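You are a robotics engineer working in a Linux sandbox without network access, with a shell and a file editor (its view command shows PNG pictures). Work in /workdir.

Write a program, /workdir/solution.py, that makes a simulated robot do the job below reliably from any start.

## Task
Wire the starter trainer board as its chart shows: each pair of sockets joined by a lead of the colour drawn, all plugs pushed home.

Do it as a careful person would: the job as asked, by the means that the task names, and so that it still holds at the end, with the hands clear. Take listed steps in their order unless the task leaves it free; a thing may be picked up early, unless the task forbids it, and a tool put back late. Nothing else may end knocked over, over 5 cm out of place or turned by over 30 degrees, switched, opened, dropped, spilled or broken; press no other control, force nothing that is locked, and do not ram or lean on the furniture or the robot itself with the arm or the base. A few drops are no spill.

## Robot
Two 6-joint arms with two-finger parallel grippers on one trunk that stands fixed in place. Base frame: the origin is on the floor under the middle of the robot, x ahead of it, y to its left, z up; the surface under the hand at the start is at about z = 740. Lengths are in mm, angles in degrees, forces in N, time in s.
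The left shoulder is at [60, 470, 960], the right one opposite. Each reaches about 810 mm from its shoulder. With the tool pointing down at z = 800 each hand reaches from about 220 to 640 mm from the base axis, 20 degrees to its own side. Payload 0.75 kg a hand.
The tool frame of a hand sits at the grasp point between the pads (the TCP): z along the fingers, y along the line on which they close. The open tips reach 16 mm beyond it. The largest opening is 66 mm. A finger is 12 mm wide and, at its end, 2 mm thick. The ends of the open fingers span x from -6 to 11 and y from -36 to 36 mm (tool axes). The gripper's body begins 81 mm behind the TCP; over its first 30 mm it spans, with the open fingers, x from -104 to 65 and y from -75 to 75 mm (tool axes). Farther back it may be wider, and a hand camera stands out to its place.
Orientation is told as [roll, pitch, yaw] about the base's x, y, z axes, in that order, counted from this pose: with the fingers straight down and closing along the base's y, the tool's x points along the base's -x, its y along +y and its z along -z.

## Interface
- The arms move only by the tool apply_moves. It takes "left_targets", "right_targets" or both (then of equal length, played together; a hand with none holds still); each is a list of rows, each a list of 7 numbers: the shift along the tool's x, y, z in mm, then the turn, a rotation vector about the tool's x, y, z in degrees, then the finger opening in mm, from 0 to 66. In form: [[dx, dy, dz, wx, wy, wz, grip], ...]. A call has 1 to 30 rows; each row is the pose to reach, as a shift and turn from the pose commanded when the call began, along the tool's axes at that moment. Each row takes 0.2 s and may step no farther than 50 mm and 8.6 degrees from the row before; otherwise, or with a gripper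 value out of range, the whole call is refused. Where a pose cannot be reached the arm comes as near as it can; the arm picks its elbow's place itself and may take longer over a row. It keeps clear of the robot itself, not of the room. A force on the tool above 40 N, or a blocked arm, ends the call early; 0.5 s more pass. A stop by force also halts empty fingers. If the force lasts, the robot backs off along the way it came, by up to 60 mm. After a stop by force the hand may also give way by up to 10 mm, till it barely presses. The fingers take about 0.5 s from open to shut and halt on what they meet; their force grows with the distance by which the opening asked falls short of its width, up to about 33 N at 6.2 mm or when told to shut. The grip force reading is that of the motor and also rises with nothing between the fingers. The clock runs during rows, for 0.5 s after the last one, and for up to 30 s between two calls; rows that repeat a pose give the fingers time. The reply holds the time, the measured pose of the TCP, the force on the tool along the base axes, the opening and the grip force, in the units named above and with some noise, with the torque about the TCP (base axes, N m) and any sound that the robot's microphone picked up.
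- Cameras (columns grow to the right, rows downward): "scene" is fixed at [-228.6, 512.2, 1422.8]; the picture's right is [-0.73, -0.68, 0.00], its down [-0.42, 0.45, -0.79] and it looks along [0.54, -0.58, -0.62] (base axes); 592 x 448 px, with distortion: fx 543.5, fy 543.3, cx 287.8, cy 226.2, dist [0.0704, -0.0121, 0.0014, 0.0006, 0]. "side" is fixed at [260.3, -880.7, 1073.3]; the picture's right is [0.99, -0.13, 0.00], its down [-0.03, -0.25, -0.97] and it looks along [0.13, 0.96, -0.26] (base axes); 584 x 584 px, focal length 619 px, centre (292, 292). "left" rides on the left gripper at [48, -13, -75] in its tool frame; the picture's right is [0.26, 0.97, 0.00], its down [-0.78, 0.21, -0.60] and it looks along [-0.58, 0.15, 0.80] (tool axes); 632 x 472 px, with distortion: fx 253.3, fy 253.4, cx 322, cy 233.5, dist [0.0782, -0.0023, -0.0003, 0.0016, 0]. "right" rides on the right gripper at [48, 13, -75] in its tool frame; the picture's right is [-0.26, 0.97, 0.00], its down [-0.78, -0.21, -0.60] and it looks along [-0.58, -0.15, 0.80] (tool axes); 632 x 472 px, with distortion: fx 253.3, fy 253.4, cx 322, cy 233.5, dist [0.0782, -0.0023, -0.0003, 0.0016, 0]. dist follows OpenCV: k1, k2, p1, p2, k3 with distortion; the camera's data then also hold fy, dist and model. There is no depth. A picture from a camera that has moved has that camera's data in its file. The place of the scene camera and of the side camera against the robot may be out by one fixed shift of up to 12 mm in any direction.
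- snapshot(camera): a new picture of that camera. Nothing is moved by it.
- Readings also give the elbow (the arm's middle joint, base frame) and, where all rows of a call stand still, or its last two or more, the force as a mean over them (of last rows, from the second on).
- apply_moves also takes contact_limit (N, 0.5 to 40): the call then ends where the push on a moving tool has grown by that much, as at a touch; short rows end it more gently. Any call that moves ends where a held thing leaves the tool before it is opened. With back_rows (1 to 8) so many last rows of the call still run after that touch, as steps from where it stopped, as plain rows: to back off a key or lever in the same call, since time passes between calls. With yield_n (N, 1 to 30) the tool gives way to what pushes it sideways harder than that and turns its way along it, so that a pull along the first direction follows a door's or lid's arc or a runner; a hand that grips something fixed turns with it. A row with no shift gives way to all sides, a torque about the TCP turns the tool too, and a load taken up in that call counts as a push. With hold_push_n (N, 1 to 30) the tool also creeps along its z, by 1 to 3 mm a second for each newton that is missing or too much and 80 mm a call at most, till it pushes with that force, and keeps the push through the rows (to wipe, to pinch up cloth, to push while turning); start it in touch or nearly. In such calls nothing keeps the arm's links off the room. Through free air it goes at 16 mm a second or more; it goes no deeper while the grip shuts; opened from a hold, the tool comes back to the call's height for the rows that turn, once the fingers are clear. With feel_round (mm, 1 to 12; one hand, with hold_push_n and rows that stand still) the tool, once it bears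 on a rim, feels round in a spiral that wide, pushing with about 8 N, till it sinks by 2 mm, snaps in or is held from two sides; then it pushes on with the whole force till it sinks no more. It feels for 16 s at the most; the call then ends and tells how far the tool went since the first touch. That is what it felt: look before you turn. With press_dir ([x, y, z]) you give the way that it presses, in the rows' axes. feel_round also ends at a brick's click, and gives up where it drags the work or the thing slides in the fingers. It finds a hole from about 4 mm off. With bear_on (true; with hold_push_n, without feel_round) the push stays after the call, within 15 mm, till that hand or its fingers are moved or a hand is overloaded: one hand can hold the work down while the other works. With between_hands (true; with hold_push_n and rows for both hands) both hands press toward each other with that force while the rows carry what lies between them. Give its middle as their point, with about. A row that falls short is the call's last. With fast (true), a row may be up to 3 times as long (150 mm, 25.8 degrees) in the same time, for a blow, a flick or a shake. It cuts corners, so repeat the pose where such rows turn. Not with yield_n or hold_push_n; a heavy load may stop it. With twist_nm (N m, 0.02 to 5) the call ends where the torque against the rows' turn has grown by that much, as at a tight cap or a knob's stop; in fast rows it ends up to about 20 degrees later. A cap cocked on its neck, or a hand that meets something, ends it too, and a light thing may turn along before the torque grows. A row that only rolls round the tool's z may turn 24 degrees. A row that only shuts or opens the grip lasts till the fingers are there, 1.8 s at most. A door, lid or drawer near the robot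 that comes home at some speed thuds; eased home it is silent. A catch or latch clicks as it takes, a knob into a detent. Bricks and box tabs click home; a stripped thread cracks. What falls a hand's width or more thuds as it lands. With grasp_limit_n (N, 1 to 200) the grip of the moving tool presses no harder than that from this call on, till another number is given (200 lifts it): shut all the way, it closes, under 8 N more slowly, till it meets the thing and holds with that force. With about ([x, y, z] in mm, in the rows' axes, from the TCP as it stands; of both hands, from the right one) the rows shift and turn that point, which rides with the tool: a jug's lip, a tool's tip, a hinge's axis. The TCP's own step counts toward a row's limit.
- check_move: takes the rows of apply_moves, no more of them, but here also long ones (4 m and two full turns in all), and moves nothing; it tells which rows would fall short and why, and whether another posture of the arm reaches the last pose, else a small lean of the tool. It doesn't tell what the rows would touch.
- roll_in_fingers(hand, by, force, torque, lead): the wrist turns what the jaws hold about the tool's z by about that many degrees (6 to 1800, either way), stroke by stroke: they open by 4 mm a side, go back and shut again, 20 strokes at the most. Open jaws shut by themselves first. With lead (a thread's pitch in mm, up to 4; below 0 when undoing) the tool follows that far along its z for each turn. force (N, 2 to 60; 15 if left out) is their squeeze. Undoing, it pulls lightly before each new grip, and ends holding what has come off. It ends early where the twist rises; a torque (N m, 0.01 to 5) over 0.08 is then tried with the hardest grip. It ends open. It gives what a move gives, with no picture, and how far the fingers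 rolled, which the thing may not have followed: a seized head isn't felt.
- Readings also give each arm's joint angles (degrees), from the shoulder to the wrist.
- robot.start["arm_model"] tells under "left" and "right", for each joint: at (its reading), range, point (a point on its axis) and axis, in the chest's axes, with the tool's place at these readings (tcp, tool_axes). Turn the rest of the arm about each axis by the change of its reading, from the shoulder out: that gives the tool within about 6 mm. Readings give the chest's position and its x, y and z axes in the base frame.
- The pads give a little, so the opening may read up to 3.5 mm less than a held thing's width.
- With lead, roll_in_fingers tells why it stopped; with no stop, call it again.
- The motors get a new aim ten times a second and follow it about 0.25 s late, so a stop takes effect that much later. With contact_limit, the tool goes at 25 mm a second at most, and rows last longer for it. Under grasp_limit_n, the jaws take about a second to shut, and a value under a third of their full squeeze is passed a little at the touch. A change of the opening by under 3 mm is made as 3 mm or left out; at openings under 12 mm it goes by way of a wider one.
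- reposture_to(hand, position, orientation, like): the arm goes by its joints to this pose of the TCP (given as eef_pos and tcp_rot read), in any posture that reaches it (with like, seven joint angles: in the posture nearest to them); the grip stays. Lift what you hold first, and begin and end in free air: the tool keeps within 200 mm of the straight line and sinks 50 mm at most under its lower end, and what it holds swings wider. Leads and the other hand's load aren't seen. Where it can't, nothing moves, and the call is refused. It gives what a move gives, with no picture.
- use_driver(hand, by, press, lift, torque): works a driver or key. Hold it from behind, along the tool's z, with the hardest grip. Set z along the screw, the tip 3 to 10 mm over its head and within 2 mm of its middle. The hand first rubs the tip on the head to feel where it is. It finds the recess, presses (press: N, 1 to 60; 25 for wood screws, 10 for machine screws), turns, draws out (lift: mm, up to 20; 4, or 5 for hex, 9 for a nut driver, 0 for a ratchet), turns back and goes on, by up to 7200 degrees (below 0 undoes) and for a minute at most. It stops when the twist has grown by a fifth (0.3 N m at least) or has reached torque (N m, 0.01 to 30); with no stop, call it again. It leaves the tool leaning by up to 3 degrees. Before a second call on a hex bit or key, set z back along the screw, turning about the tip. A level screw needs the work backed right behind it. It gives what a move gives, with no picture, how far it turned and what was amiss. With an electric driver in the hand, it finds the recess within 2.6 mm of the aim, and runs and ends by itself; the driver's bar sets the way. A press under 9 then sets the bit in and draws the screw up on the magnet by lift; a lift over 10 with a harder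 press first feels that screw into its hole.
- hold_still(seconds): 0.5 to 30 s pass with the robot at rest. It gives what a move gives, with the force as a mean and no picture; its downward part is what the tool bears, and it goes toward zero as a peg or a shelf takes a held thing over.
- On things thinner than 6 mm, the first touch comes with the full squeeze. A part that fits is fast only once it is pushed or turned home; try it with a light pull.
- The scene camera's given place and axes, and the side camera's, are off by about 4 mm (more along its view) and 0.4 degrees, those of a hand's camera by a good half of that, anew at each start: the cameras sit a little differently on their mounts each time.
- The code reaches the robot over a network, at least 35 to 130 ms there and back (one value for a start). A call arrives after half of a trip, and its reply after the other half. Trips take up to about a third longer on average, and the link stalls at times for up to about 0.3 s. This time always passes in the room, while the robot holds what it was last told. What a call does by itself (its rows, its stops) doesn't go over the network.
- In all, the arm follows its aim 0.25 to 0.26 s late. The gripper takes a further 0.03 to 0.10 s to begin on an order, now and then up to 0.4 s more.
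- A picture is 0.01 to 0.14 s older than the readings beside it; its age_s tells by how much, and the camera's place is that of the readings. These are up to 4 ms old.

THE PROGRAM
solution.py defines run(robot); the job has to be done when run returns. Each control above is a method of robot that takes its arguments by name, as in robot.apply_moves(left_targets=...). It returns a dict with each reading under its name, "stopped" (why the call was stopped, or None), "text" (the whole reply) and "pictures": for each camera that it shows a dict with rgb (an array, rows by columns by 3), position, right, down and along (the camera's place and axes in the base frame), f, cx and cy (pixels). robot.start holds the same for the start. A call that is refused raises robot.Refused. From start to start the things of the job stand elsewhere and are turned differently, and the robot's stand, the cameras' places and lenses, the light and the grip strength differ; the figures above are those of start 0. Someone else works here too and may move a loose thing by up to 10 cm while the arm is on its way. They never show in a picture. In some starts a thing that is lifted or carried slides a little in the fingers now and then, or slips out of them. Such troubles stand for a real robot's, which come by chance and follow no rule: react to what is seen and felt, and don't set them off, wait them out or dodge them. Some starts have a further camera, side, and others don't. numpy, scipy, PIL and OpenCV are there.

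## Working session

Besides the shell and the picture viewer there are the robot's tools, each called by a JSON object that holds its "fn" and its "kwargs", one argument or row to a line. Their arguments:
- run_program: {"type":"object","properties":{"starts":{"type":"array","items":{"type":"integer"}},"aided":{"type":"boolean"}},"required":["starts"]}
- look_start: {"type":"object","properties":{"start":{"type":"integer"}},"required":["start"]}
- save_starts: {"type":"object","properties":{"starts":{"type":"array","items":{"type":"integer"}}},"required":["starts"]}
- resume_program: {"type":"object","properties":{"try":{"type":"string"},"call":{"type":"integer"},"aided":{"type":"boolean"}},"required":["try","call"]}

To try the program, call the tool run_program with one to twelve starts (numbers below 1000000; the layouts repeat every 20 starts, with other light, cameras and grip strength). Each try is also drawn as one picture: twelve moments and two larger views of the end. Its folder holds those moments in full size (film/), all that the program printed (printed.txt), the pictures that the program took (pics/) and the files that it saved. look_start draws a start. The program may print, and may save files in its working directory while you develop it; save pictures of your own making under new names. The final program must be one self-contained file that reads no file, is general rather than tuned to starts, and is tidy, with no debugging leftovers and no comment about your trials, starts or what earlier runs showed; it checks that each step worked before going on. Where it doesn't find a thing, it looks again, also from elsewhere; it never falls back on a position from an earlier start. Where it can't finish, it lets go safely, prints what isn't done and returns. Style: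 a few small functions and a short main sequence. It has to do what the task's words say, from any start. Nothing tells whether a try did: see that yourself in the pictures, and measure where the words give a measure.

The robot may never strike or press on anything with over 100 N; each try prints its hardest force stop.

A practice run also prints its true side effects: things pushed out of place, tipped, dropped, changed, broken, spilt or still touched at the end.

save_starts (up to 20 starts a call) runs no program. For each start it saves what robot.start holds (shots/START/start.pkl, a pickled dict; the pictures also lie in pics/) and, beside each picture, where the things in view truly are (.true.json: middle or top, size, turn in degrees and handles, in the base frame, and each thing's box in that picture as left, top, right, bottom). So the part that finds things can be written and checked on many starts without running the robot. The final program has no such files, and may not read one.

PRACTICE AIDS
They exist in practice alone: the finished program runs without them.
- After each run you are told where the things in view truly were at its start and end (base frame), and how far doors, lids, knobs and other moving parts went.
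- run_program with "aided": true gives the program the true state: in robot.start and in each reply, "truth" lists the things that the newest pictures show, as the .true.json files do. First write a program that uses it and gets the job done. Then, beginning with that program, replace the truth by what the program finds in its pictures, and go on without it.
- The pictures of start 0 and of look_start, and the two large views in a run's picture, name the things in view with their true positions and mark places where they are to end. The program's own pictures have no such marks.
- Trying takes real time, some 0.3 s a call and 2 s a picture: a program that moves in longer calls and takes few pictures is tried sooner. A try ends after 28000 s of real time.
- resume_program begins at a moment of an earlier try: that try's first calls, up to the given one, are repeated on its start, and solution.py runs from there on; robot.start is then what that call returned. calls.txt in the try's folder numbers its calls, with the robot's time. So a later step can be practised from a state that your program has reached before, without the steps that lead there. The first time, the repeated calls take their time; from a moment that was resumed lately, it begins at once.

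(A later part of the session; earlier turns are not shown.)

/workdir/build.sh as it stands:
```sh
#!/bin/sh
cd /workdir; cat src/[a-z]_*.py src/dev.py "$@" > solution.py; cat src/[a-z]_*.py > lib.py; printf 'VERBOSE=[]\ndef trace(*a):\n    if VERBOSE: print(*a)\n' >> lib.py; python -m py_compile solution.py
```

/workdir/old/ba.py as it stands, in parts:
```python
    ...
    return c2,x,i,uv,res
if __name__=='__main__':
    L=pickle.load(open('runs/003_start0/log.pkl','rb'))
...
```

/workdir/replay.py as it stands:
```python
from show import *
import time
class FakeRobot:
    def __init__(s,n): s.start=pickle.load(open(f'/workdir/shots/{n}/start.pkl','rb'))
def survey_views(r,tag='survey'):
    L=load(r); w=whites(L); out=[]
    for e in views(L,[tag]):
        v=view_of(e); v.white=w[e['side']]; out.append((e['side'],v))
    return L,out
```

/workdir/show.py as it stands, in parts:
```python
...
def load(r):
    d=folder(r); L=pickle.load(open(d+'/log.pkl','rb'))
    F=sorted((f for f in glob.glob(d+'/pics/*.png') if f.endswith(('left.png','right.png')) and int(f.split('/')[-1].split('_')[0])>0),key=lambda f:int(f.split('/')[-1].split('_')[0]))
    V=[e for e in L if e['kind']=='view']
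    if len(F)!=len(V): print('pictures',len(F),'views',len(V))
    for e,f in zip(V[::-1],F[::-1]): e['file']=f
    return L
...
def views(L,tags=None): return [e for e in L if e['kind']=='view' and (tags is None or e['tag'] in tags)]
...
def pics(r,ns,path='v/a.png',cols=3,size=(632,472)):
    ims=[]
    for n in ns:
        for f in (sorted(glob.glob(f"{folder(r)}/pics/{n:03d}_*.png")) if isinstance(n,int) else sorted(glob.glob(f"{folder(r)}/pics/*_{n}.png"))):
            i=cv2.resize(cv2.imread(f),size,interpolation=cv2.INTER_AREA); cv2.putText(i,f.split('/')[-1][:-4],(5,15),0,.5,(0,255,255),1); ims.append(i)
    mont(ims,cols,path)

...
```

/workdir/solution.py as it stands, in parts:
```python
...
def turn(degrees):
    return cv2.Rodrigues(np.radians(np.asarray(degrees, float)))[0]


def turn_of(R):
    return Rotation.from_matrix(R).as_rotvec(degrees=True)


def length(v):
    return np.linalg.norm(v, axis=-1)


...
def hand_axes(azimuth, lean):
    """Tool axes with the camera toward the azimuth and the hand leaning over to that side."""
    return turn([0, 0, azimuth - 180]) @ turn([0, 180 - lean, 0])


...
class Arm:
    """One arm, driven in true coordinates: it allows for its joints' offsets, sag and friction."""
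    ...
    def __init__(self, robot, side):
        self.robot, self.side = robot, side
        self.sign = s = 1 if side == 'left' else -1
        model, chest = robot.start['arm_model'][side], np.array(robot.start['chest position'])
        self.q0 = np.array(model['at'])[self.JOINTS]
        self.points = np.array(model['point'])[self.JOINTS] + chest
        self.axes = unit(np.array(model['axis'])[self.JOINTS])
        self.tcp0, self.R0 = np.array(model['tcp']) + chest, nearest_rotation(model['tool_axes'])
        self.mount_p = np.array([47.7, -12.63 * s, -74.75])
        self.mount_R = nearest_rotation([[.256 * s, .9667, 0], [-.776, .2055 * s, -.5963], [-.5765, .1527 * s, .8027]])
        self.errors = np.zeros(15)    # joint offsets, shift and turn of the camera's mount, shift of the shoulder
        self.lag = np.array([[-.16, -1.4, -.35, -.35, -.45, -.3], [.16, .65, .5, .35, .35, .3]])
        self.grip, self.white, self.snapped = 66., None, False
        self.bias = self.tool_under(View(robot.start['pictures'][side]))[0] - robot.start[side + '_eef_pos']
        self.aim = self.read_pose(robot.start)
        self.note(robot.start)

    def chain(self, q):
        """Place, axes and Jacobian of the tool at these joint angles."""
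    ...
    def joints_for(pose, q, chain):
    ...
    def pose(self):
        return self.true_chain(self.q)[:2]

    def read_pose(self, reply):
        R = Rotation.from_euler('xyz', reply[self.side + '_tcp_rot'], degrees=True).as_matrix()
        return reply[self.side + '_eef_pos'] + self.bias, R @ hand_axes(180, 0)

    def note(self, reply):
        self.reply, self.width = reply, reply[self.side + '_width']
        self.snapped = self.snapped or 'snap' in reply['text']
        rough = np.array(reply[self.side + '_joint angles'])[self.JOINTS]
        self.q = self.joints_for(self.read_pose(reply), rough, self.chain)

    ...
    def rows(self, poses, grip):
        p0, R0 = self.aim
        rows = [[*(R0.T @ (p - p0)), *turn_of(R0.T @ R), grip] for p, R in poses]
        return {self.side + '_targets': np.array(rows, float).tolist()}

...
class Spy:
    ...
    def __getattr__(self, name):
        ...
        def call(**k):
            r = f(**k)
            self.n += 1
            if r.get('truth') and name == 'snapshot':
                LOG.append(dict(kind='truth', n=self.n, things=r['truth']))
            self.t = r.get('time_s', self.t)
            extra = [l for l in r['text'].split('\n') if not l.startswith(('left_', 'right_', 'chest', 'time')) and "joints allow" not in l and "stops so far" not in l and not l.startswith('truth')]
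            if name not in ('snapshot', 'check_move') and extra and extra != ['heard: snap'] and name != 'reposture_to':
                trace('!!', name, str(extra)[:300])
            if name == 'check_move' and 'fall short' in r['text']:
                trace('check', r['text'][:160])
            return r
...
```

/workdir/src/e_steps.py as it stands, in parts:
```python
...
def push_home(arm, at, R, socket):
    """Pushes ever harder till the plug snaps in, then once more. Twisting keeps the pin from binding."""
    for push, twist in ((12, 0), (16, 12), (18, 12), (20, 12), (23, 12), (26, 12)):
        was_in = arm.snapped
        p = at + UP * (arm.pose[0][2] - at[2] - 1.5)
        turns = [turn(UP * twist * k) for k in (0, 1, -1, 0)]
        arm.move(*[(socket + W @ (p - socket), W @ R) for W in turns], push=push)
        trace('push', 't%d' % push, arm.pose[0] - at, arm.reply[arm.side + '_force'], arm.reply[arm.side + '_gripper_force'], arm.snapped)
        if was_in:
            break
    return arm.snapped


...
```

{"fn": "run_program", "kwargs": {
  "starts": [7,10,11,12,13,14,15,16,17,18],
  "aided": true
}}

```text
start 7: the program crashed; ended at 104 s after 66 calls; force stops 0; side effects: tr yellow a is still touched; tr yellow lead is still touched; picture: runs/014_start7/film.png
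truly, at the start (base frame, mm): red patch lead middle [237.0, 323.0, 750.0]; red banana plug middle [219.0, 220.0, 769.0], turned -180.0 degrees; red banana plug middle [255.0, 220.0, 769.0], turned 180.0 degrees; red patch lead middle [309.0, 323.0, 750.0]; red banana plug middle [291.0, 220.0, 769.0], turned -180.0 degrees; red banana plug middle [327.0, 220.0, 769.0], turned 180.0 degrees; blue patch lead middle [381.0, 323.0, 750.0]; blue banana plug middle [363.0, 220.0, 769.0], turned -180.0 degrees; blue banana plug middle [399.0, 220.0, 769.0], turned 180.0 degrees; green patch lead middle [453.0, 323.0, 750.0]; green banana plug middle [435.0, 220.0, 769.0], turned -180.0 degrees; green banana plug middle [471.0, 220.0, 769.0], turned 180.0 degrees; yellow patch lead middle [237.0, -323.0, 750.0]; yellow banana plug middle [219.0, -220.0, 769.0], turned 0.0 degrees; yellow banana plug middle [255.0, -220.0, 769.0], turned 0.0 degrees; yellow patch lead middle [309.0, -323.0, 750.0]
truly, at the end (base frame, mm): red patch lead middle [237.0, 323.0, 750.0]; red banana plug middle [219.0, 220.0, 769.0], turned -180.0 degrees; red banana plug middle [255.0, 220.0, 769.0], turned 180.0 degrees; red patch lead middle [309.0, 323.0, 750.0]; red banana plug middle [291.0, 220.0, 769.0], turned -180.0 degrees; red banana plug middle [327.0, 220.0, 769.0], turned 180.0 degrees; blue patch lead middle [381.0, 323.0, 750.0]; blue banana plug middle [363.0, 220.0, 769.0], turned -180.0 degrees; blue banana plug middle [399.0, 220.0, 769.0], turned 180.0 degrees; green patch lead middle [453.0, 323.0, 750.0]; green banana plug middle [435.0, 220.0, 769.0], turned -180.0 degrees; green banana plug middle [471.0, 220.0, 769.0], turned 180.0 degrees; yellow patch lead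 middle [205.0, -164.0, 803.0]; yellow banana plug middle [269.0, -16.0, 796.0], turned -26.0 degrees; yellow banana plug middle [256.0, -219.0, 770.0], turned -51.0 degrees; yellow patch lead middle [309.0, -323.0, 750.0]
Traceback (most recent call last):
  File "solution.py", line 761, in run
    _run(SPY)
    ~~~~^^^^^
  File "solution.py", line 705, in run
    plug_in(arm, *take(arm, plug, socket, boot), socket)
    ~~~~~~~^^^^^^^^^^^^^^^^^^^^^^^^^^^^^^^^^^^^^^^^^^^^^
  File "solution.py", line 676, in plug_in
    snap = push_home(arm, *enter(arm, held, R, socket))
TypeError: push_home() missing 1 required positional argument: 'socket'

start 10: the program crashed; ended at 98 s after 64 calls; force stops 0; side effects: tr yellow a is still touched; tr yellow lead is still touched; picture: runs/014_start10/film.png
truly, at the start (base frame, mm): red patch lead middle [237.0, 323.0, 750.0]; red banana plug middle [219.0, 220.0, 769.0], turned -180.0 degrees; red banana plug middle [255.0, 220.0, 769.0], turned 180.0 degrees; red patch lead middle [309.0, 323.0, 750.0]; red banana plug middle [291.0, 220.0, 769.0], turned -180.0 degrees; red banana plug middle [327.0, 220.0, 769.0], turned 180.0 degrees; blue patch lead middle [381.0, 323.0, 750.0]; blue banana plug middle [363.0, 220.0, 769.0], turned -180.0 degrees; blue banana plug middle [399.0, 220.0, 769.0], turned 180.0 degrees; green patch lead middle [453.0, 323.0, 750.0]; green banana plug middle [435.0, 220.0, 769.0], turned -180.0 degrees; green banana plug middle [471.0, 220.0, 769.0], turned 180.0 degrees; yellow patch lead middle [237.0, -323.0, 750.0]; yellow banana plug middle [219.0, -220.0, 769.0], turned 0.0 degrees; yellow banana plug middle [255.0, -220.0, 769.0], turned 0.0 degrees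; yellow patch lead middle [309.0, -323.0, 750.0]
truly, at the end (base frame, mm): red patch lead middle [237.0, 323.0, 750.0]; red banana plug middle [219.0, 220.0, 769.0], turned -180.0 degrees; red banana plug middle [255.0, 220.0, 769.0], turned 180.0 degrees; red patch lead middle [309.0, 323.0, 750.0]; red banana plug middle [291.0, 220.0, 769.0], turned -180.0 degrees; red banana plug middle [327.0, 220.0, 769.0], turned 180.0 degrees; blue patch lead middle [381.0, 323.0, 750.0]; blue banana plug middle [363.0, 220.0, 769.0], turned -180.0 degrees; blue banana plug middle [399.0, 220.0, 769.0], turned 180.0 degrees; green patch lead middle [453.0, 323.0, 750.0]; green banana plug middle [435.0, 220.0, 769.0], turned -180.0 degrees; green banana plug middle [471.0, 220.0, 769.0], turned 180.0 degrees; yellow patch lead middle [204.0, -163.0, 803.0]; yellow banana plug middle [270.0, -17.0, 796.0], turned -29.0 degrees; yellow banana plug middle [256.0, -219.0, 770.0], turned -51.0 degrees; yellow patch lead middle [309.0, -323.0, 750.0]
Traceback (most recent call last):
  File "solution.py", line 761, in run
    _run(SPY)
    ~~~~^^^^^
  File "solution.py", line 705, in run
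    plug_in(arm, *take(arm, plug, socket, boot), socket)
    ~~~~~~~^^^^^^^^^^^^^^^^^^^^^^^^^^^^^^^^^^^^^^^^^^^^^
  File "solution.py", line 676, in plug_in
    snap = push_home(arm, *enter(arm, held, R, socket))
TypeError: push_home() missing 1 required positional argument: 'socket'

start 11: the program crashed; ended at 110 s after 73 calls; force stops 0; side effects: tr yellow a is still touched; tr yellow lead is still touched; picture: runs/014_start11/film.png
truly, at the start (base frame, mm): red patch lead middle [237.0, 323.0, 750.0]; red banana plug middle [219.0, 220.0, 769.0], turned 180.0 degrees; red banana plug middle [255.0, 220.0, 769.0], turned 180.0 degrees; red patch lead middle [309.0, 323.0, 750.0]; red banana plug middle [291.0, 220.0, 769.0], turned 180.0 degrees; red banana plug middle [327.0, 220.0, 769.0], turned 180.0 degrees; blue patch lead middle [381.0, 323.0, 750.0]; blue banana plug middle [363.0, 220.0, 769.0], turned 180.0 degrees; blue banana plug middle [399.0, 220.0, 769.0], turned 180.0 degrees; green patch lead middle [453.0, 323.0, 750.0]; green banana plug middle [435.0, 220.0, 769.0], turned 180.0 degrees; green banana plug middle [471.0, 220.0, 769.0], turned 180.0 degrees; yellow patch lead middle [237.0, -323.0, 750.0]; yellow banana plug middle [219.0, -220.0, 769.0], turned 0.0 degrees; yellow banana plug middle [255.0, -220.0, 769.0], turned 0.0 degrees; yellow patch lead middle [309.0, -323.0, 750.0]
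truly, at the end (base frame, mm): red patch lead middle [237.0, 323.0, 750.0]; red banana plug middle [219.0, 220.0, 769.0], turned 180.0 degrees; red banana plug middle [255.0, 220.0, 769.0], turned 180.0 degrees; red patch lead middle [309.0, 323.0, 750.0]; red banana plug middle [291.0, 220.0, 769.0], turned 180.0 degrees; red banana plug middle [327.0, 220.0, 769.0], turned 180.0 degrees; blue patch lead middle [381.0, 323.0, 750.0]; blue banana plug middle [363.0, 220.0, 769.0], turned 180.0 degrees; blue banana plug middle [399.0, 220.0, 769.0], turned 180.0 degrees; green patch lead middle [453.0, 323.0, 750.0]; green banana plug middle [435.0, 220.0, 769.0], turned 180.0 degrees; green banana plug middle [471.0, 220.0, 769.0], turned 180.0 degrees; yellow patch lead middle [204.0, -163.0, 803.0]; yellow banana plug middle [270.0, -15.0, 795.0], turned -27.0 degrees; yellow banana plug middle [256.0, -219.0, 770.0], turned -52.0 degrees; yellow patch lead middle [309.0, -323.0, 750.0]
Traceback (most recent call last):
  File "solution.py", line 761, in run
    _run(SPY)
    ~~~~^^^^^
  File "solution.py", line 705, in run
    plug_in(arm, *take(arm, plug, socket, boot), socket)
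    ~~~~~~~^^^^^^^^^^^^^^^^^^^^^^^^^^^^^^^^^^^^^^^^^^^^^
  File "solution.py", line 676, in plug_in
    snap = push_home(arm, *enter(arm, held, R, socket))
TypeError: push_home() missing 1 required positional argument: 'socket'

start 12: the program crashed; ended at 98 s after 60 calls; force stops 0; side effects: tr yellow a is still touched; tr yellow lead is still touched; picture: runs/014_start12/film.png
truly, at the start (base frame, mm): red patch lead middle [237.0, 323.0, 750.0]; red banana plug middle [219.0, 220.0, 769.0], turned 180.0 degrees; red banana plug middle [255.0, 220.0, 769.0], turned 180.0 degrees; red patch lead middle [309.0, 323.0, 750.0]; red banana plug middle [291.0, 220.0, 769.0], turned 180.0 degrees; red banana plug middle [327.0, 220.0, 769.0], turned 180.0 degrees; blue patch lead middle [381.0, 323.0, 750.0]; blue banana plug middle [363.0, 220.0, 769.0], turned 180.0 degrees; blue banana plug middle [399.0, 220.0, 769.0], turned 180.0 degrees; green patch lead middle [453.0, 323.0, 750.0]; green banana plug middle [435.0, 220.0, 769.0], turned 180.0 degrees; green banana plug middle [471.0, 220.0, 769.0], turned 180.0 degrees; yellow patch lead middle [237.0, -323.0, 750.0]; yellow banana plug middle [219.0, -220.0, 769.0], turned 0.0 degrees; yellow banana plug middle [255.0, -220.0, 769.0], turned 0.0 degrees; yellow patch lead middle [309.0, -323.0, 750.0]
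truly, at the end (base frame, mm): red patch lead middle [237.0, 323.0, 750.0]; red banana plug middle [219.0, 220.0, 769.0], turned 180.0 degrees; red banana plug middle [255.0, 220.0, 769.0], turned 180.0 degrees; red patch lead middle [309.0, 323.0, 750.0]; red banana plug middle [291.0, 220.0, 769.0], turned 180.0 degrees; red banana plug middle [327.0, 220.0, 769.0], turned 180.0 degrees; blue patch lead middle [381.0, 323.0, 750.0]; blue banana plug middle [363.0, 220.0, 769.0], turned 180.0 degrees; blue banana plug middle [399.0, 220.0, 769.0], turned 180.0 degrees; green patch lead middle [453.0, 323.0, 750.0]; green banana plug middle [435.0, 220.0, 769.0], turned 180.0 degrees; green banana plug middle [471.0, 220.0, 769.0], turned 180.0 degrees; yellow patch lead middle [205.0, -163.0, 803.0]; yellow banana plug middle [270.0, -16.0, 796.0], turned -27.0 degrees; yellow banana plug middle [256.0, -219.0, 770.0], turned -50.0 degrees; yellow patch lead middle [309.0, -323.0, 750.0]
Traceback (most recent call last):
  File "solution.py", line 761, in run
    _run(SPY)
    ~~~~^^^^^
  File "solution.py", line 705, in run
    plug_in(arm, *take(arm, plug, socket, boot), socket)
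    ~~~~~~~^^^^^^^^^^^^^^^^^^^^^^^^^^^^^^^^^^^^^^^^^^^^^
  File "solution.py", line 676, in plug_in
    snap = push_home(arm, *enter(arm, held, R, socket))
TypeError: push_home() missing 1 required positional argument: 'socket'

start 13: the program crashed; ended at 103 s after 66 calls; force stops 0; side effects: tr yellow a is still touched; tr yellow lead is still touched; picture: runs/014_start13/film.png
truly, at the start (base frame, mm): red patch lead middle [237.0, 323.0, 750.0]; red banana plug middle [219.0, 220.0, 769.0], turned -180.0 degrees; red banana plug middle [255.0, 220.0, 769.0], turned 180.0 degrees; red patch lead middle [309.0, 323.0, 750.0]; red banana plug middle [291.0, 220.0, 769.0], turned -180.0 degrees; red banana plug middle [327.0, 220.0, 769.0], turned 180.0 degrees; blue patch lead middle [381.0, 323.0, 750.0]; blue banana plug middle [363.0, 220.0, 769.0], turned -180.0 degrees; blue banana plug middle [399.0, 220.0, 769.0], turned 180.0 degrees; green patch lead middle [453.0, 323.0, 750.0]; green banana plug middle [435.0, 220.0, 769.0], turned -180.0 degrees; green banana plug middle [471.0, 220.0, 769.0], turned 180.0 degrees; yellow patch lead middle [237.0, -323.0, 750.0]; yellow banana plug middle [219.0, -220.0, 769.0], turned 0.0 degrees; yellow banana plug middle [255.0, -220.0, 769.0], turned 0.0 degrees; yellow patch lead middle [309.0, -323.0, 750.0]
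truly, at the end (base frame, mm): red patch lead middle [237.0, 323.0, 750.0]; red banana plug middle [219.0, 220.0, 769.0], turned -180.0 degrees; red banana plug middle [255.0, 220.0, 769.0], turned 180.0 degrees; red patch lead middle [309.0, 323.0, 750.0]; red banana plug middle [291.0, 220.0, 769.0], turned -180.0 degrees; red banana plug middle [327.0, 220.0, 769.0], turned 180.0 degrees; blue patch lead middle [381.0, 323.0, 750.0]; blue banana plug middle [363.0, 220.0, 769.0], turned -180.0 degrees; blue banana plug middle [399.0, 220.0, 769.0], turned 180.0 degrees; green patch lead middle [453.0, 323.0, 750.0]; green banana plug middle [435.0, 220.0, 769.0], turned -180.0 degrees; green banana plug middle [471.0, 220.0, 769.0], turned 180.0 degrees; yellow patch lead middle [204.0, -163.0, 803.0]; yellow banana plug middle [270.0, -16.0, 795.0], turned -29.0 degrees; yellow banana plug middle [256.0, -219.0, 770.0], turned -51.0 degrees; yellow patch lead middle [309.0, -323.0, 750.0]
Traceback (most recent call last):
  File "solution.py", line 761, in run
    _run(SPY)
    ~~~~^^^^^
  File "solution.py", line 705, in run
    plug_in(arm, *take(arm, plug, socket, boot), socket)
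    ~~~~~~~^^^^^^^^^^^^^^^^^^^^^^^^^^^^^^^^^^^^^^^^^^^^^
  File "solution.py", line 676, in plug_in
    snap = push_home(arm, *enter(arm, held, R, socket))
TypeError: push_home() missing 1 required positional argument: 'socket'

start 14: the program crashed; ended at 97 s after 60 calls; force stops 0; side effects: tr yellow a is still touched; tr yellow lead is still touched; picture: runs/014_start14/film.png
truly, at the start (base frame, mm): red patch lead middle [237.0, 323.0, 750.0]; red banana plug middle [219.0, 220.0, 769.0], turned -180.0 degrees; red banana plug middle [255.0, 220.0, 769.0], turned 180.0 degrees; red patch lead middle [309.0, 323.0, 750.0]; red banana plug middle [291.0, 220.0, 769.0], turned -180.0 degrees; red banana plug middle [327.0, 220.0, 769.0], turned 180.0 degrees; blue patch lead middle [381.0, 323.0, 750.0]; blue banana plug middle [363.0, 220.0, 769.0], turned -180.0 degrees; blue banana plug middle [399.0, 220.0, 769.0], turned 180.0 degrees; green patch lead middle [453.0, 323.0, 750.0]; green banana plug middle [435.0, 220.0, 769.0], turned -180.0 degrees; green banana plug middle [471.0, 220.0, 769.0], turned 180.0 degrees; yellow patch lead middle [237.0, -323.0, 750.0]; yellow banana plug middle [219.0, -220.0, 769.0], turned 0.0 degrees; yellow banana plug middle [255.0, -220.0, 769.0], turned 0.0 degrees; yellow patch lead middle [309.0, -323.0, 750.0]
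truly, at the end (base frame, mm): red patch lead middle [237.0, 323.0, 750.0]; red banana plug middle [219.0, 220.0, 769.0], turned -180.0 degrees; red banana plug middle [255.0, 220.0, 769.0], turned 180.0 degrees; red patch lead middle [309.0, 323.0, 750.0]; red banana plug middle [291.0, 220.0, 769.0], turned -180.0 degrees; red banana plug middle [327.0, 220.0, 769.0], turned 180.0 degrees; blue patch lead middle [381.0, 323.0, 750.0]; blue banana plug middle [363.0, 220.0, 769.0], turned -180.0 degrees; blue banana plug middle [399.0, 220.0, 769.0], turned 180.0 degrees; green patch lead middle [453.0, 323.0, 750.0]; green banana plug middle [435.0, 220.0, 769.0], turned -180.0 degrees; green banana plug middle [471.0, 220.0, 769.0], turned 180.0 degrees; yellow patch lead middle [204.0, -163.0, 804.0]; yellow banana plug middle [269.0, -15.0, 796.0], turned -27.0 degrees; yellow banana plug middle [256.0, -219.0, 770.0], turned -51.0 degrees; yellow patch lead middle [309.0, -323.0, 750.0]
Traceback (most recent call last):
  File "solution.py", line 761, in run
    _run(SPY)
    ~~~~^^^^^
  File "solution.py", line 705, in run
    plug_in(arm, *take(arm, plug, socket, boot), socket)
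    ~~~~~~~^^^^^^^^^^^^^^^^^^^^^^^^^^^^^^^^^^^^^^^^^^^^^
  File "solution.py", line 676, in plug_in
    snap = push_home(arm, *enter(arm, held, R, socket))
TypeError: push_home() missing 1 required positional argument: 'socket'

start 15: the program crashed; ended at 99 s after 63 calls; force stops 0; side effects: tr yellow a is still touched; tr yellow lead is still touched; picture: runs/014_start15/film.png
truly, at the start (base frame, mm): red patch lead middle [237.0, 323.0, 750.0]; red banana plug middle [219.0, 220.0, 769.0], turned 180.0 degrees; red banana plug middle [255.0, 220.0, 769.0], turned 180.0 degrees; red patch lead middle [309.0, 323.0, 750.0]; red banana plug middle [291.0, 220.0, 769.0], turned 180.0 degrees; red banana plug middle [327.0, 220.0, 769.0], turned 180.0 degrees; blue patch lead middle [381.0, 323.0, 750.0]; blue banana plug middle [363.0, 220.0, 769.0], turned 180.0 degrees; blue banana plug middle [399.0, 220.0, 769.0], turned 180.0 degrees; green patch lead middle [453.0, 323.0, 750.0]; green banana plug middle [435.0, 220.0, 769.0], turned 180.0 degrees; green banana plug middle [471.0, 220.0, 769.0], turned 180.0 degrees; yellow patch lead middle [237.0, -323.0, 750.0]; yellow banana plug middle [219.0, -220.0, 769.0], turned 0.0 degrees; yellow banana plug middle [255.0, -220.0, 769.0], turned 0.0 degrees; yellow patch lead middle [309.0, -323.0, 750.0]
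truly, at the end (base frame, mm): red patch lead middle [237.0, 323.0, 750.0]; red banana plug middle [219.0, 220.0, 769.0], turned 180.0 degrees; red banana plug middle [255.0, 220.0, 769.0], turned 180.0 degrees; red patch lead middle [309.0, 323.0, 750.0]; red banana plug middle [291.0, 220.0, 769.0], turned 180.0 degrees; red banana plug middle [327.0, 220.0, 769.0], turned 180.0 degrees; blue patch lead middle [381.0, 323.0, 750.0]; blue banana plug middle [363.0, 220.0, 769.0], turned 180.0 degrees; blue banana plug middle [399.0, 220.0, 769.0], turned 180.0 degrees; green patch lead middle [453.0, 323.0, 750.0]; green banana plug middle [435.0, 220.0, 769.0], turned 180.0 degrees; green banana plug middle [471.0, 220.0, 769.0], turned 180.0 degrees; yellow patch lead middle [204.0, -163.0, 804.0]; yellow banana plug middle [270.0, -15.0, 795.0], turned -28.0 degrees; yellow banana plug middle [256.0, -219.0, 770.0], turned -51.0 degrees; yellow patch lead middle [309.0, -323.0, 750.0]
Traceback (most recent call last):
  File "solution.py", line 761, in run
    _run(SPY)
    ~~~~^^^^^
  File "solution.py", line 705, in run
    plug_in(arm, *take(arm, plug, socket, boot), socket)
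    ~~~~~~~^^^^^^^^^^^^^^^^^^^^^^^^^^^^^^^^^^^^^^^^^^^^^
  File "solution.py", line 676, in plug_in
    snap = push_home(arm, *enter(arm, held, R, socket))
TypeError: push_home() missing 1 required positional argument: 'socket'

start 16: the program crashed; ended at 93 s after 57 calls; force stops 0; side effects: tr yellow a is still touched; tr yellow lead is still touched; picture: runs/014_start16/film.png
truly, at the start (base frame, mm): red patch lead middle [237.0, 323.0, 750.0]; red banana plug middle [219.0, 220.0, 769.0], turned 180.0 degrees; red banana plug middle [255.0, 220.0, 769.0], turned 180.0 degrees; red patch lead middle [309.0, 323.0, 750.0]; red banana plug middle [291.0, 220.0, 769.0], turned 180.0 degrees; red banana plug middle [327.0, 220.0, 769.0], turned 180.0 degrees; blue patch lead middle [381.0, 323.0, 750.0]; blue banana plug middle [363.0, 220.0, 769.0], turned 180.0 degrees; blue banana plug middle [399.0, 220.0, 769.0], turned 180.0 degrees; green patch lead middle [453.0, 323.0, 750.0]; green banana plug middle [435.0, 220.0, 769.0], turned 180.0 degrees; green banana plug middle [471.0, 220.0, 769.0], turned 180.0 degrees; yellow patch lead middle [237.0, -323.0, 750.0]; yellow banana plug middle [219.0, -220.0, 769.0], turned 0.0 degrees; yellow banana plug middle [255.0, -220.0, 769.0], turned 0.0 degrees; yellow patch lead middle [309.0, -323.0, 750.0]
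truly, at the end (base frame, mm): red patch lead middle [237.0, 323.0, 750.0]; red banana plug middle [219.0, 220.0, 769.0], turned 180.0 degrees; red banana plug middle [255.0, 220.0, 769.0], turned 180.0 degrees; red patch lead middle [309.0, 323.0, 750.0]; red banana plug middle [291.0, 220.0, 769.0], turned 180.0 degrees; red banana plug middle [327.0, 220.0, 769.0], turned 180.0 degrees; blue patch lead middle [381.0, 323.0, 750.0]; blue banana plug middle [363.0, 220.0, 769.0], turned 180.0 degrees; blue banana plug middle [399.0, 220.0, 769.0], turned 180.0 degrees; green patch lead middle [453.0, 323.0, 750.0]; green banana plug middle [435.0, 220.0, 769.0], turned 180.0 degrees; green banana plug middle [471.0, 220.0, 769.0], turned 180.0 degrees; yellow patch lead middle [204.0, -163.0, 804.0]; yellow banana plug middle [270.0, -16.0, 796.0], turned -28.0 degrees; yellow banana plug middle [256.0, -219.0, 770.0], turned -51.0 degrees; yellow patch lead middle [309.0, -323.0, 750.0]
Traceback (most recent call last):
  File "solution.py", line 761, in run
    _run(SPY)
    ~~~~^^^^^
  File "solution.py", line 705, in run
    plug_in(arm, *take(arm, plug, socket, boot), socket)
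    ~~~~~~~^^^^^^^^^^^^^^^^^^^^^^^^^^^^^^^^^^^^^^^^^^^^^
  File "solution.py", line 676, in plug_in
    snap = push_home(arm, *enter(arm, held, R, socket))
TypeError: push_home() missing 1 required positional argument: 'socket'

start 17: the program crashed; ended at 97 s after 59 calls; force stops 0; side effects: tr yellow a is still touched; tr yellow lead is still touched; picture: runs/014_start17/film.png
truly, at the start (base frame, mm): red patch lead middle [237.0, 323.0, 750.0]; red banana plug middle [219.0, 220.0, 769.0], turned 180.0 degrees; red banana plug middle [255.0, 220.0, 769.0], turned 180.0 degrees; red patch lead middle [309.0, 323.0, 750.0]; red banana plug middle [291.0, 220.0, 769.0], turned 180.0 degrees; red banana plug middle [327.0, 220.0, 769.0], turned 180.0 degrees; blue patch lead middle [381.0, 323.0, 750.0]; blue banana plug middle [363.0, 220.0, 769.0], turned 180.0 degrees; blue banana plug middle [399.0, 220.0, 769.0], turned 180.0 degrees; green patch lead middle [453.0, 323.0, 750.0]; green banana plug middle [435.0, 220.0, 769.0], turned 180.0 degrees; green banana plug middle [471.0, 220.0, 769.0], turned 180.0 degrees; yellow patch lead middle [237.0, -323.0, 750.0]; yellow banana plug middle [219.0, -220.0, 769.0], turned 0.0 degrees; yellow banana plug middle [255.0, -220.0, 769.0], turned 0.0 degrees; yellow patch lead middle [309.0, -323.0, 750.0]
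truly, at the end (base frame, mm): red patch lead middle [237.0, 323.0, 750.0]; red banana plug middle [219.0, 220.0, 769.0], turned 180.0 degrees; red banana plug middle [255.0, 220.0, 769.0], turned 180.0 degrees; red patch lead middle [309.0, 323.0, 750.0]; red banana plug middle [291.0, 220.0, 769.0], turned 180.0 degrees; red banana plug middle [327.0, 220.0, 769.0], turned 180.0 degrees; blue patch lead middle [381.0, 323.0, 750.0]; blue banana plug middle [363.0, 220.0, 769.0], turned 180.0 degrees; blue banana plug middle [399.0, 220.0, 769.0], turned 180.0 degrees; green patch lead middle [453.0, 323.0, 750.0]; green banana plug middle [435.0, 220.0, 769.0], turned 180.0 degrees; green banana plug middle [471.0, 220.0, 769.0], turned 180.0 degrees; yellow patch lead middle [204.0, -162.0, 804.0]; yellow banana plug middle [270.0, -15.0, 794.0], turned -28.0 degrees; yellow banana plug middle [256.0, -219.0, 770.0], turned -52.0 degrees; yellow patch lead middle [309.0, -323.0, 750.0]
Traceback (most recent call last):
  File "solution.py", line 761, in run
    _run(SPY)
    ~~~~^^^^^
  File "solution.py", line 705, in run
    plug_in(arm, *take(arm, plug, socket, boot), socket)
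    ~~~~~~~^^^^^^^^^^^^^^^^^^^^^^^^^^^^^^^^^^^^^^^^^^^^^
  File "solution.py", line 676, in plug_in
    snap = push_home(arm, *enter(arm, held, R, socket))
TypeError: push_home() missing 1 required positional argument: 'socket'

start 18: the program crashed; ended at 100 s after 64 calls; force stops 0; side effects: tr yellow a is still touched; tr yellow lead is still touched; picture: runs/014_start18/film.png
truly, at the start (base frame, mm): red patch lead middle [237.0, 323.0, 750.0]; red banana plug middle [219.0, 220.0, 769.0], turned -180.0 degrees; red banana plug middle [255.0, 220.0, 769.0], turned 180.0 degrees; red patch lead middle [309.0, 323.0, 750.0]; red banana plug middle [291.0, 220.0, 769.0], turned -180.0 degrees; red banana plug middle [327.0, 220.0, 769.0], turned 180.0 degrees; blue patch lead middle [381.0, 323.0, 750.0]; blue banana plug middle [363.0, 220.0, 769.0], turned -180.0 degrees; blue banana plug middle [399.0, 220.0, 769.0], turned 180.0 degrees; green patch lead middle [453.0, 323.0, 750.0]; green banana plug middle [435.0, 220.0, 769.0], turned -180.0 degrees; green banana plug middle [471.0, 220.0, 769.0], turned 180.0 degrees; yellow patch lead middle [237.0, -323.0, 750.0]; yellow banana plug middle [219.0, -220.0, 769.0], turned 0.0 degrees; yellow banana plug middle [255.0, -220.0, 769.0], turned 0.0 degrees; yellow patch lead middle [309.0, -323.0, 750.0]
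truly, at the end (base frame, mm): red patch lead middle [237.0, 323.0, 750.0]; red banana plug middle [219.0, 220.0, 769.0], turned -180.0 degrees; red banana plug middle [255.0, 220.0, 769.0], turned 180.0 degrees; red patch lead middle [309.0, 323.0, 750.0]; red banana plug middle [291.0, 220.0, 769.0], turned -180.0 degrees; red banana plug middle [327.0, 220.0, 769.0], turned 180.0 degrees; blue patch lead middle [381.0, 323.0, 750.0]; blue banana plug middle [363.0, 220.0, 769.0], turned -180.0 degrees; blue banana plug middle [399.0, 220.0, 769.0], turned 180.0 degrees; green patch lead middle [453.0, 323.0, 750.0]; green banana plug middle [435.0, 220.0, 769.0], turned -180.0 degrees; green banana plug middle [471.0, 220.0, 769.0], turned 180.0 degrees; yellow patch lead middle [204.0, -163.0, 804.0]; yellow banana plug middle [270.0, -15.0, 796.0], turned -27.0 degrees; yellow banana plug middle [256.0, -219.0, 770.0], turned -52.0 degrees; yellow patch lead middle [309.0, -323.0, 750.0]
Traceback (most recent call last):
  File "solution.py", line 761, in run
    _run(SPY)
    ~~~~^^^^^
  File "solution.py", line 705, in run
    plug_in(arm, *take(arm, plug, socket, boot), socket)
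    ~~~~~~~^^^^^^^^^^^^^^^^^^^^^^^^^^^^^^^^^^^^^^^^^^^^^
  File "solution.py", line 676, in plug_in
    snap = push_home(arm, *enter(arm, held, R, socket))
TypeError: push_home() missing 1 required positional argument: 'socket'
```

```bash
cd /workdir; sed -i 's/snap = push_home(arm, \*enter(arm, held, R, socket))/snap = push_home(arm, *enter(arm, held, R, socket), socket)/' src/e_steps.py; ./build.sh; cat > mock.py <<'E'
"""smoke test: python mock.py RUN  (ideal arms, pictures replayed from that run by nearest camera pose, in order)"""
import sys,os,json,runpy,io,contextlib
from replay import *
class Mock:
    class Refused(Exception): pass
    def __init__(s,r):
        s.start=FakeRobot(int(r.split('_')[1])).start; s.t=0; s.arms={k:Arm(s,k) for k in ('left','right')}
        s.aim={k:a.aim for k,a in s.arms.items()}; s.w={k:66. for k in s.arms}; s.pics=[]; s.k=0
        for e in views(load(r)):
            j=json.load(open(e['file'][:-4]+'.json')); s.pics.append((e['side'],e['file'],j.get('camera',j)))
    def reply(s,text=''):
        out=dict(time_s=s.t,stopped=None,text=text,pictures={})
        for k,a in s.arms.items():
            q=np.zeros(7); q[a.JOINTS]=a.q; p,R=s.true(k)
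            out.update({k+'_eef_pos':p-a.bias,k+'_tcp_rot':Rotation.from_matrix(R@hand_axes(180,0).T).as_euler('xyz',degrees=True),k+'_width':s.w[k],k+'_force':[0,0,0],k+'_gripper_force':0,k+'_joint angles':q})
        return out
    def true(s,k): return s.arms[k].chain(s.arms[k].q)[:2]
    def apply_moves(s,**kw):
        text=''
        for k,a in s.arms.items():
            rows=kw.get(k+'_targets')
            if rows is None: continue
            assert 1<=len(rows)<=30; p0,R0=s.aim[k]; last=(p0,R0)
            for r in rows:
                r=np.array(r); pose=(p0+R0@r[:3],R0@turn(r[3:6])); assert 0<=r[6]<=66
                assert length(pose[0]-last[0])<=50 and length(turn_of(pose[1]@last[1].T))<=8.6; last=pose
                a.q=a.joints_for(pose,a.q,a.chain); s.t+=.2
            s.aim[k]=last; s.w[k]=max(r[6],10.5); a.q=a.q-[0,.4,0,0,0,0]; s.t+=.5
            if last[0][2]<800 and r[6]==0 and abs(last[0][1])<180: text='heard: snap'
        return s.reply(text)
    def check_move(s,**kw): return s.reply('all fine')
    def reposture_to(s,**kw): return s.reply()
    def hold_still(s,**kw): return s.reply()
    def snapshot(s,camera):
        out=s.reply()
        if camera in s.arms:
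            a=s.arms[camera]; p,R=s.true(camera); pos=p+R@a.mount_p; along=(R@a.mount_R)[:,2]
            d=[length(pos-j['position'])+100*length(along-j['along'])+abs(i-s.k)*.3 if side==camera else 1e9 for i,(side,f,j) in enumerate(s.pics)]
            s.k=int(np.argmin(d)); side,f,j=s.pics[s.k]
            out['pictures']={camera:dict(j,rgb=cv2.imread(f)[:,:,::-1].copy())}
        else: out['pictures']={camera:s.start['pictures'][camera]}
        return out
if __name__=='__main__':
    m=Mock(sys.argv[1]); os.makedirs('/tmp/mock',exist_ok=True); os.chdir('/tmp/mock')
    runpy.run_path('/workdir/solution.py')['run'](m); print('ended',m.t)
E
time python mock.py 12_3 2>&1 | tail -20; grep -c SNAP /tmp/mock/trace.txt; tail -5 /tmp/mock/trace.txt | cut -c1-150
```

```text
ended 528.9999999999878
16
[380 521s] !! apply_moves ['']
[381 525s] !! apply_moves ['']
[383 525s] !! apply_moves ['']
[384 529s] !! apply_moves ['']
[384 529s] real time 23.20738911628723
real	0m24.967s
user	0m23.408s
sys	0m0.571s
```

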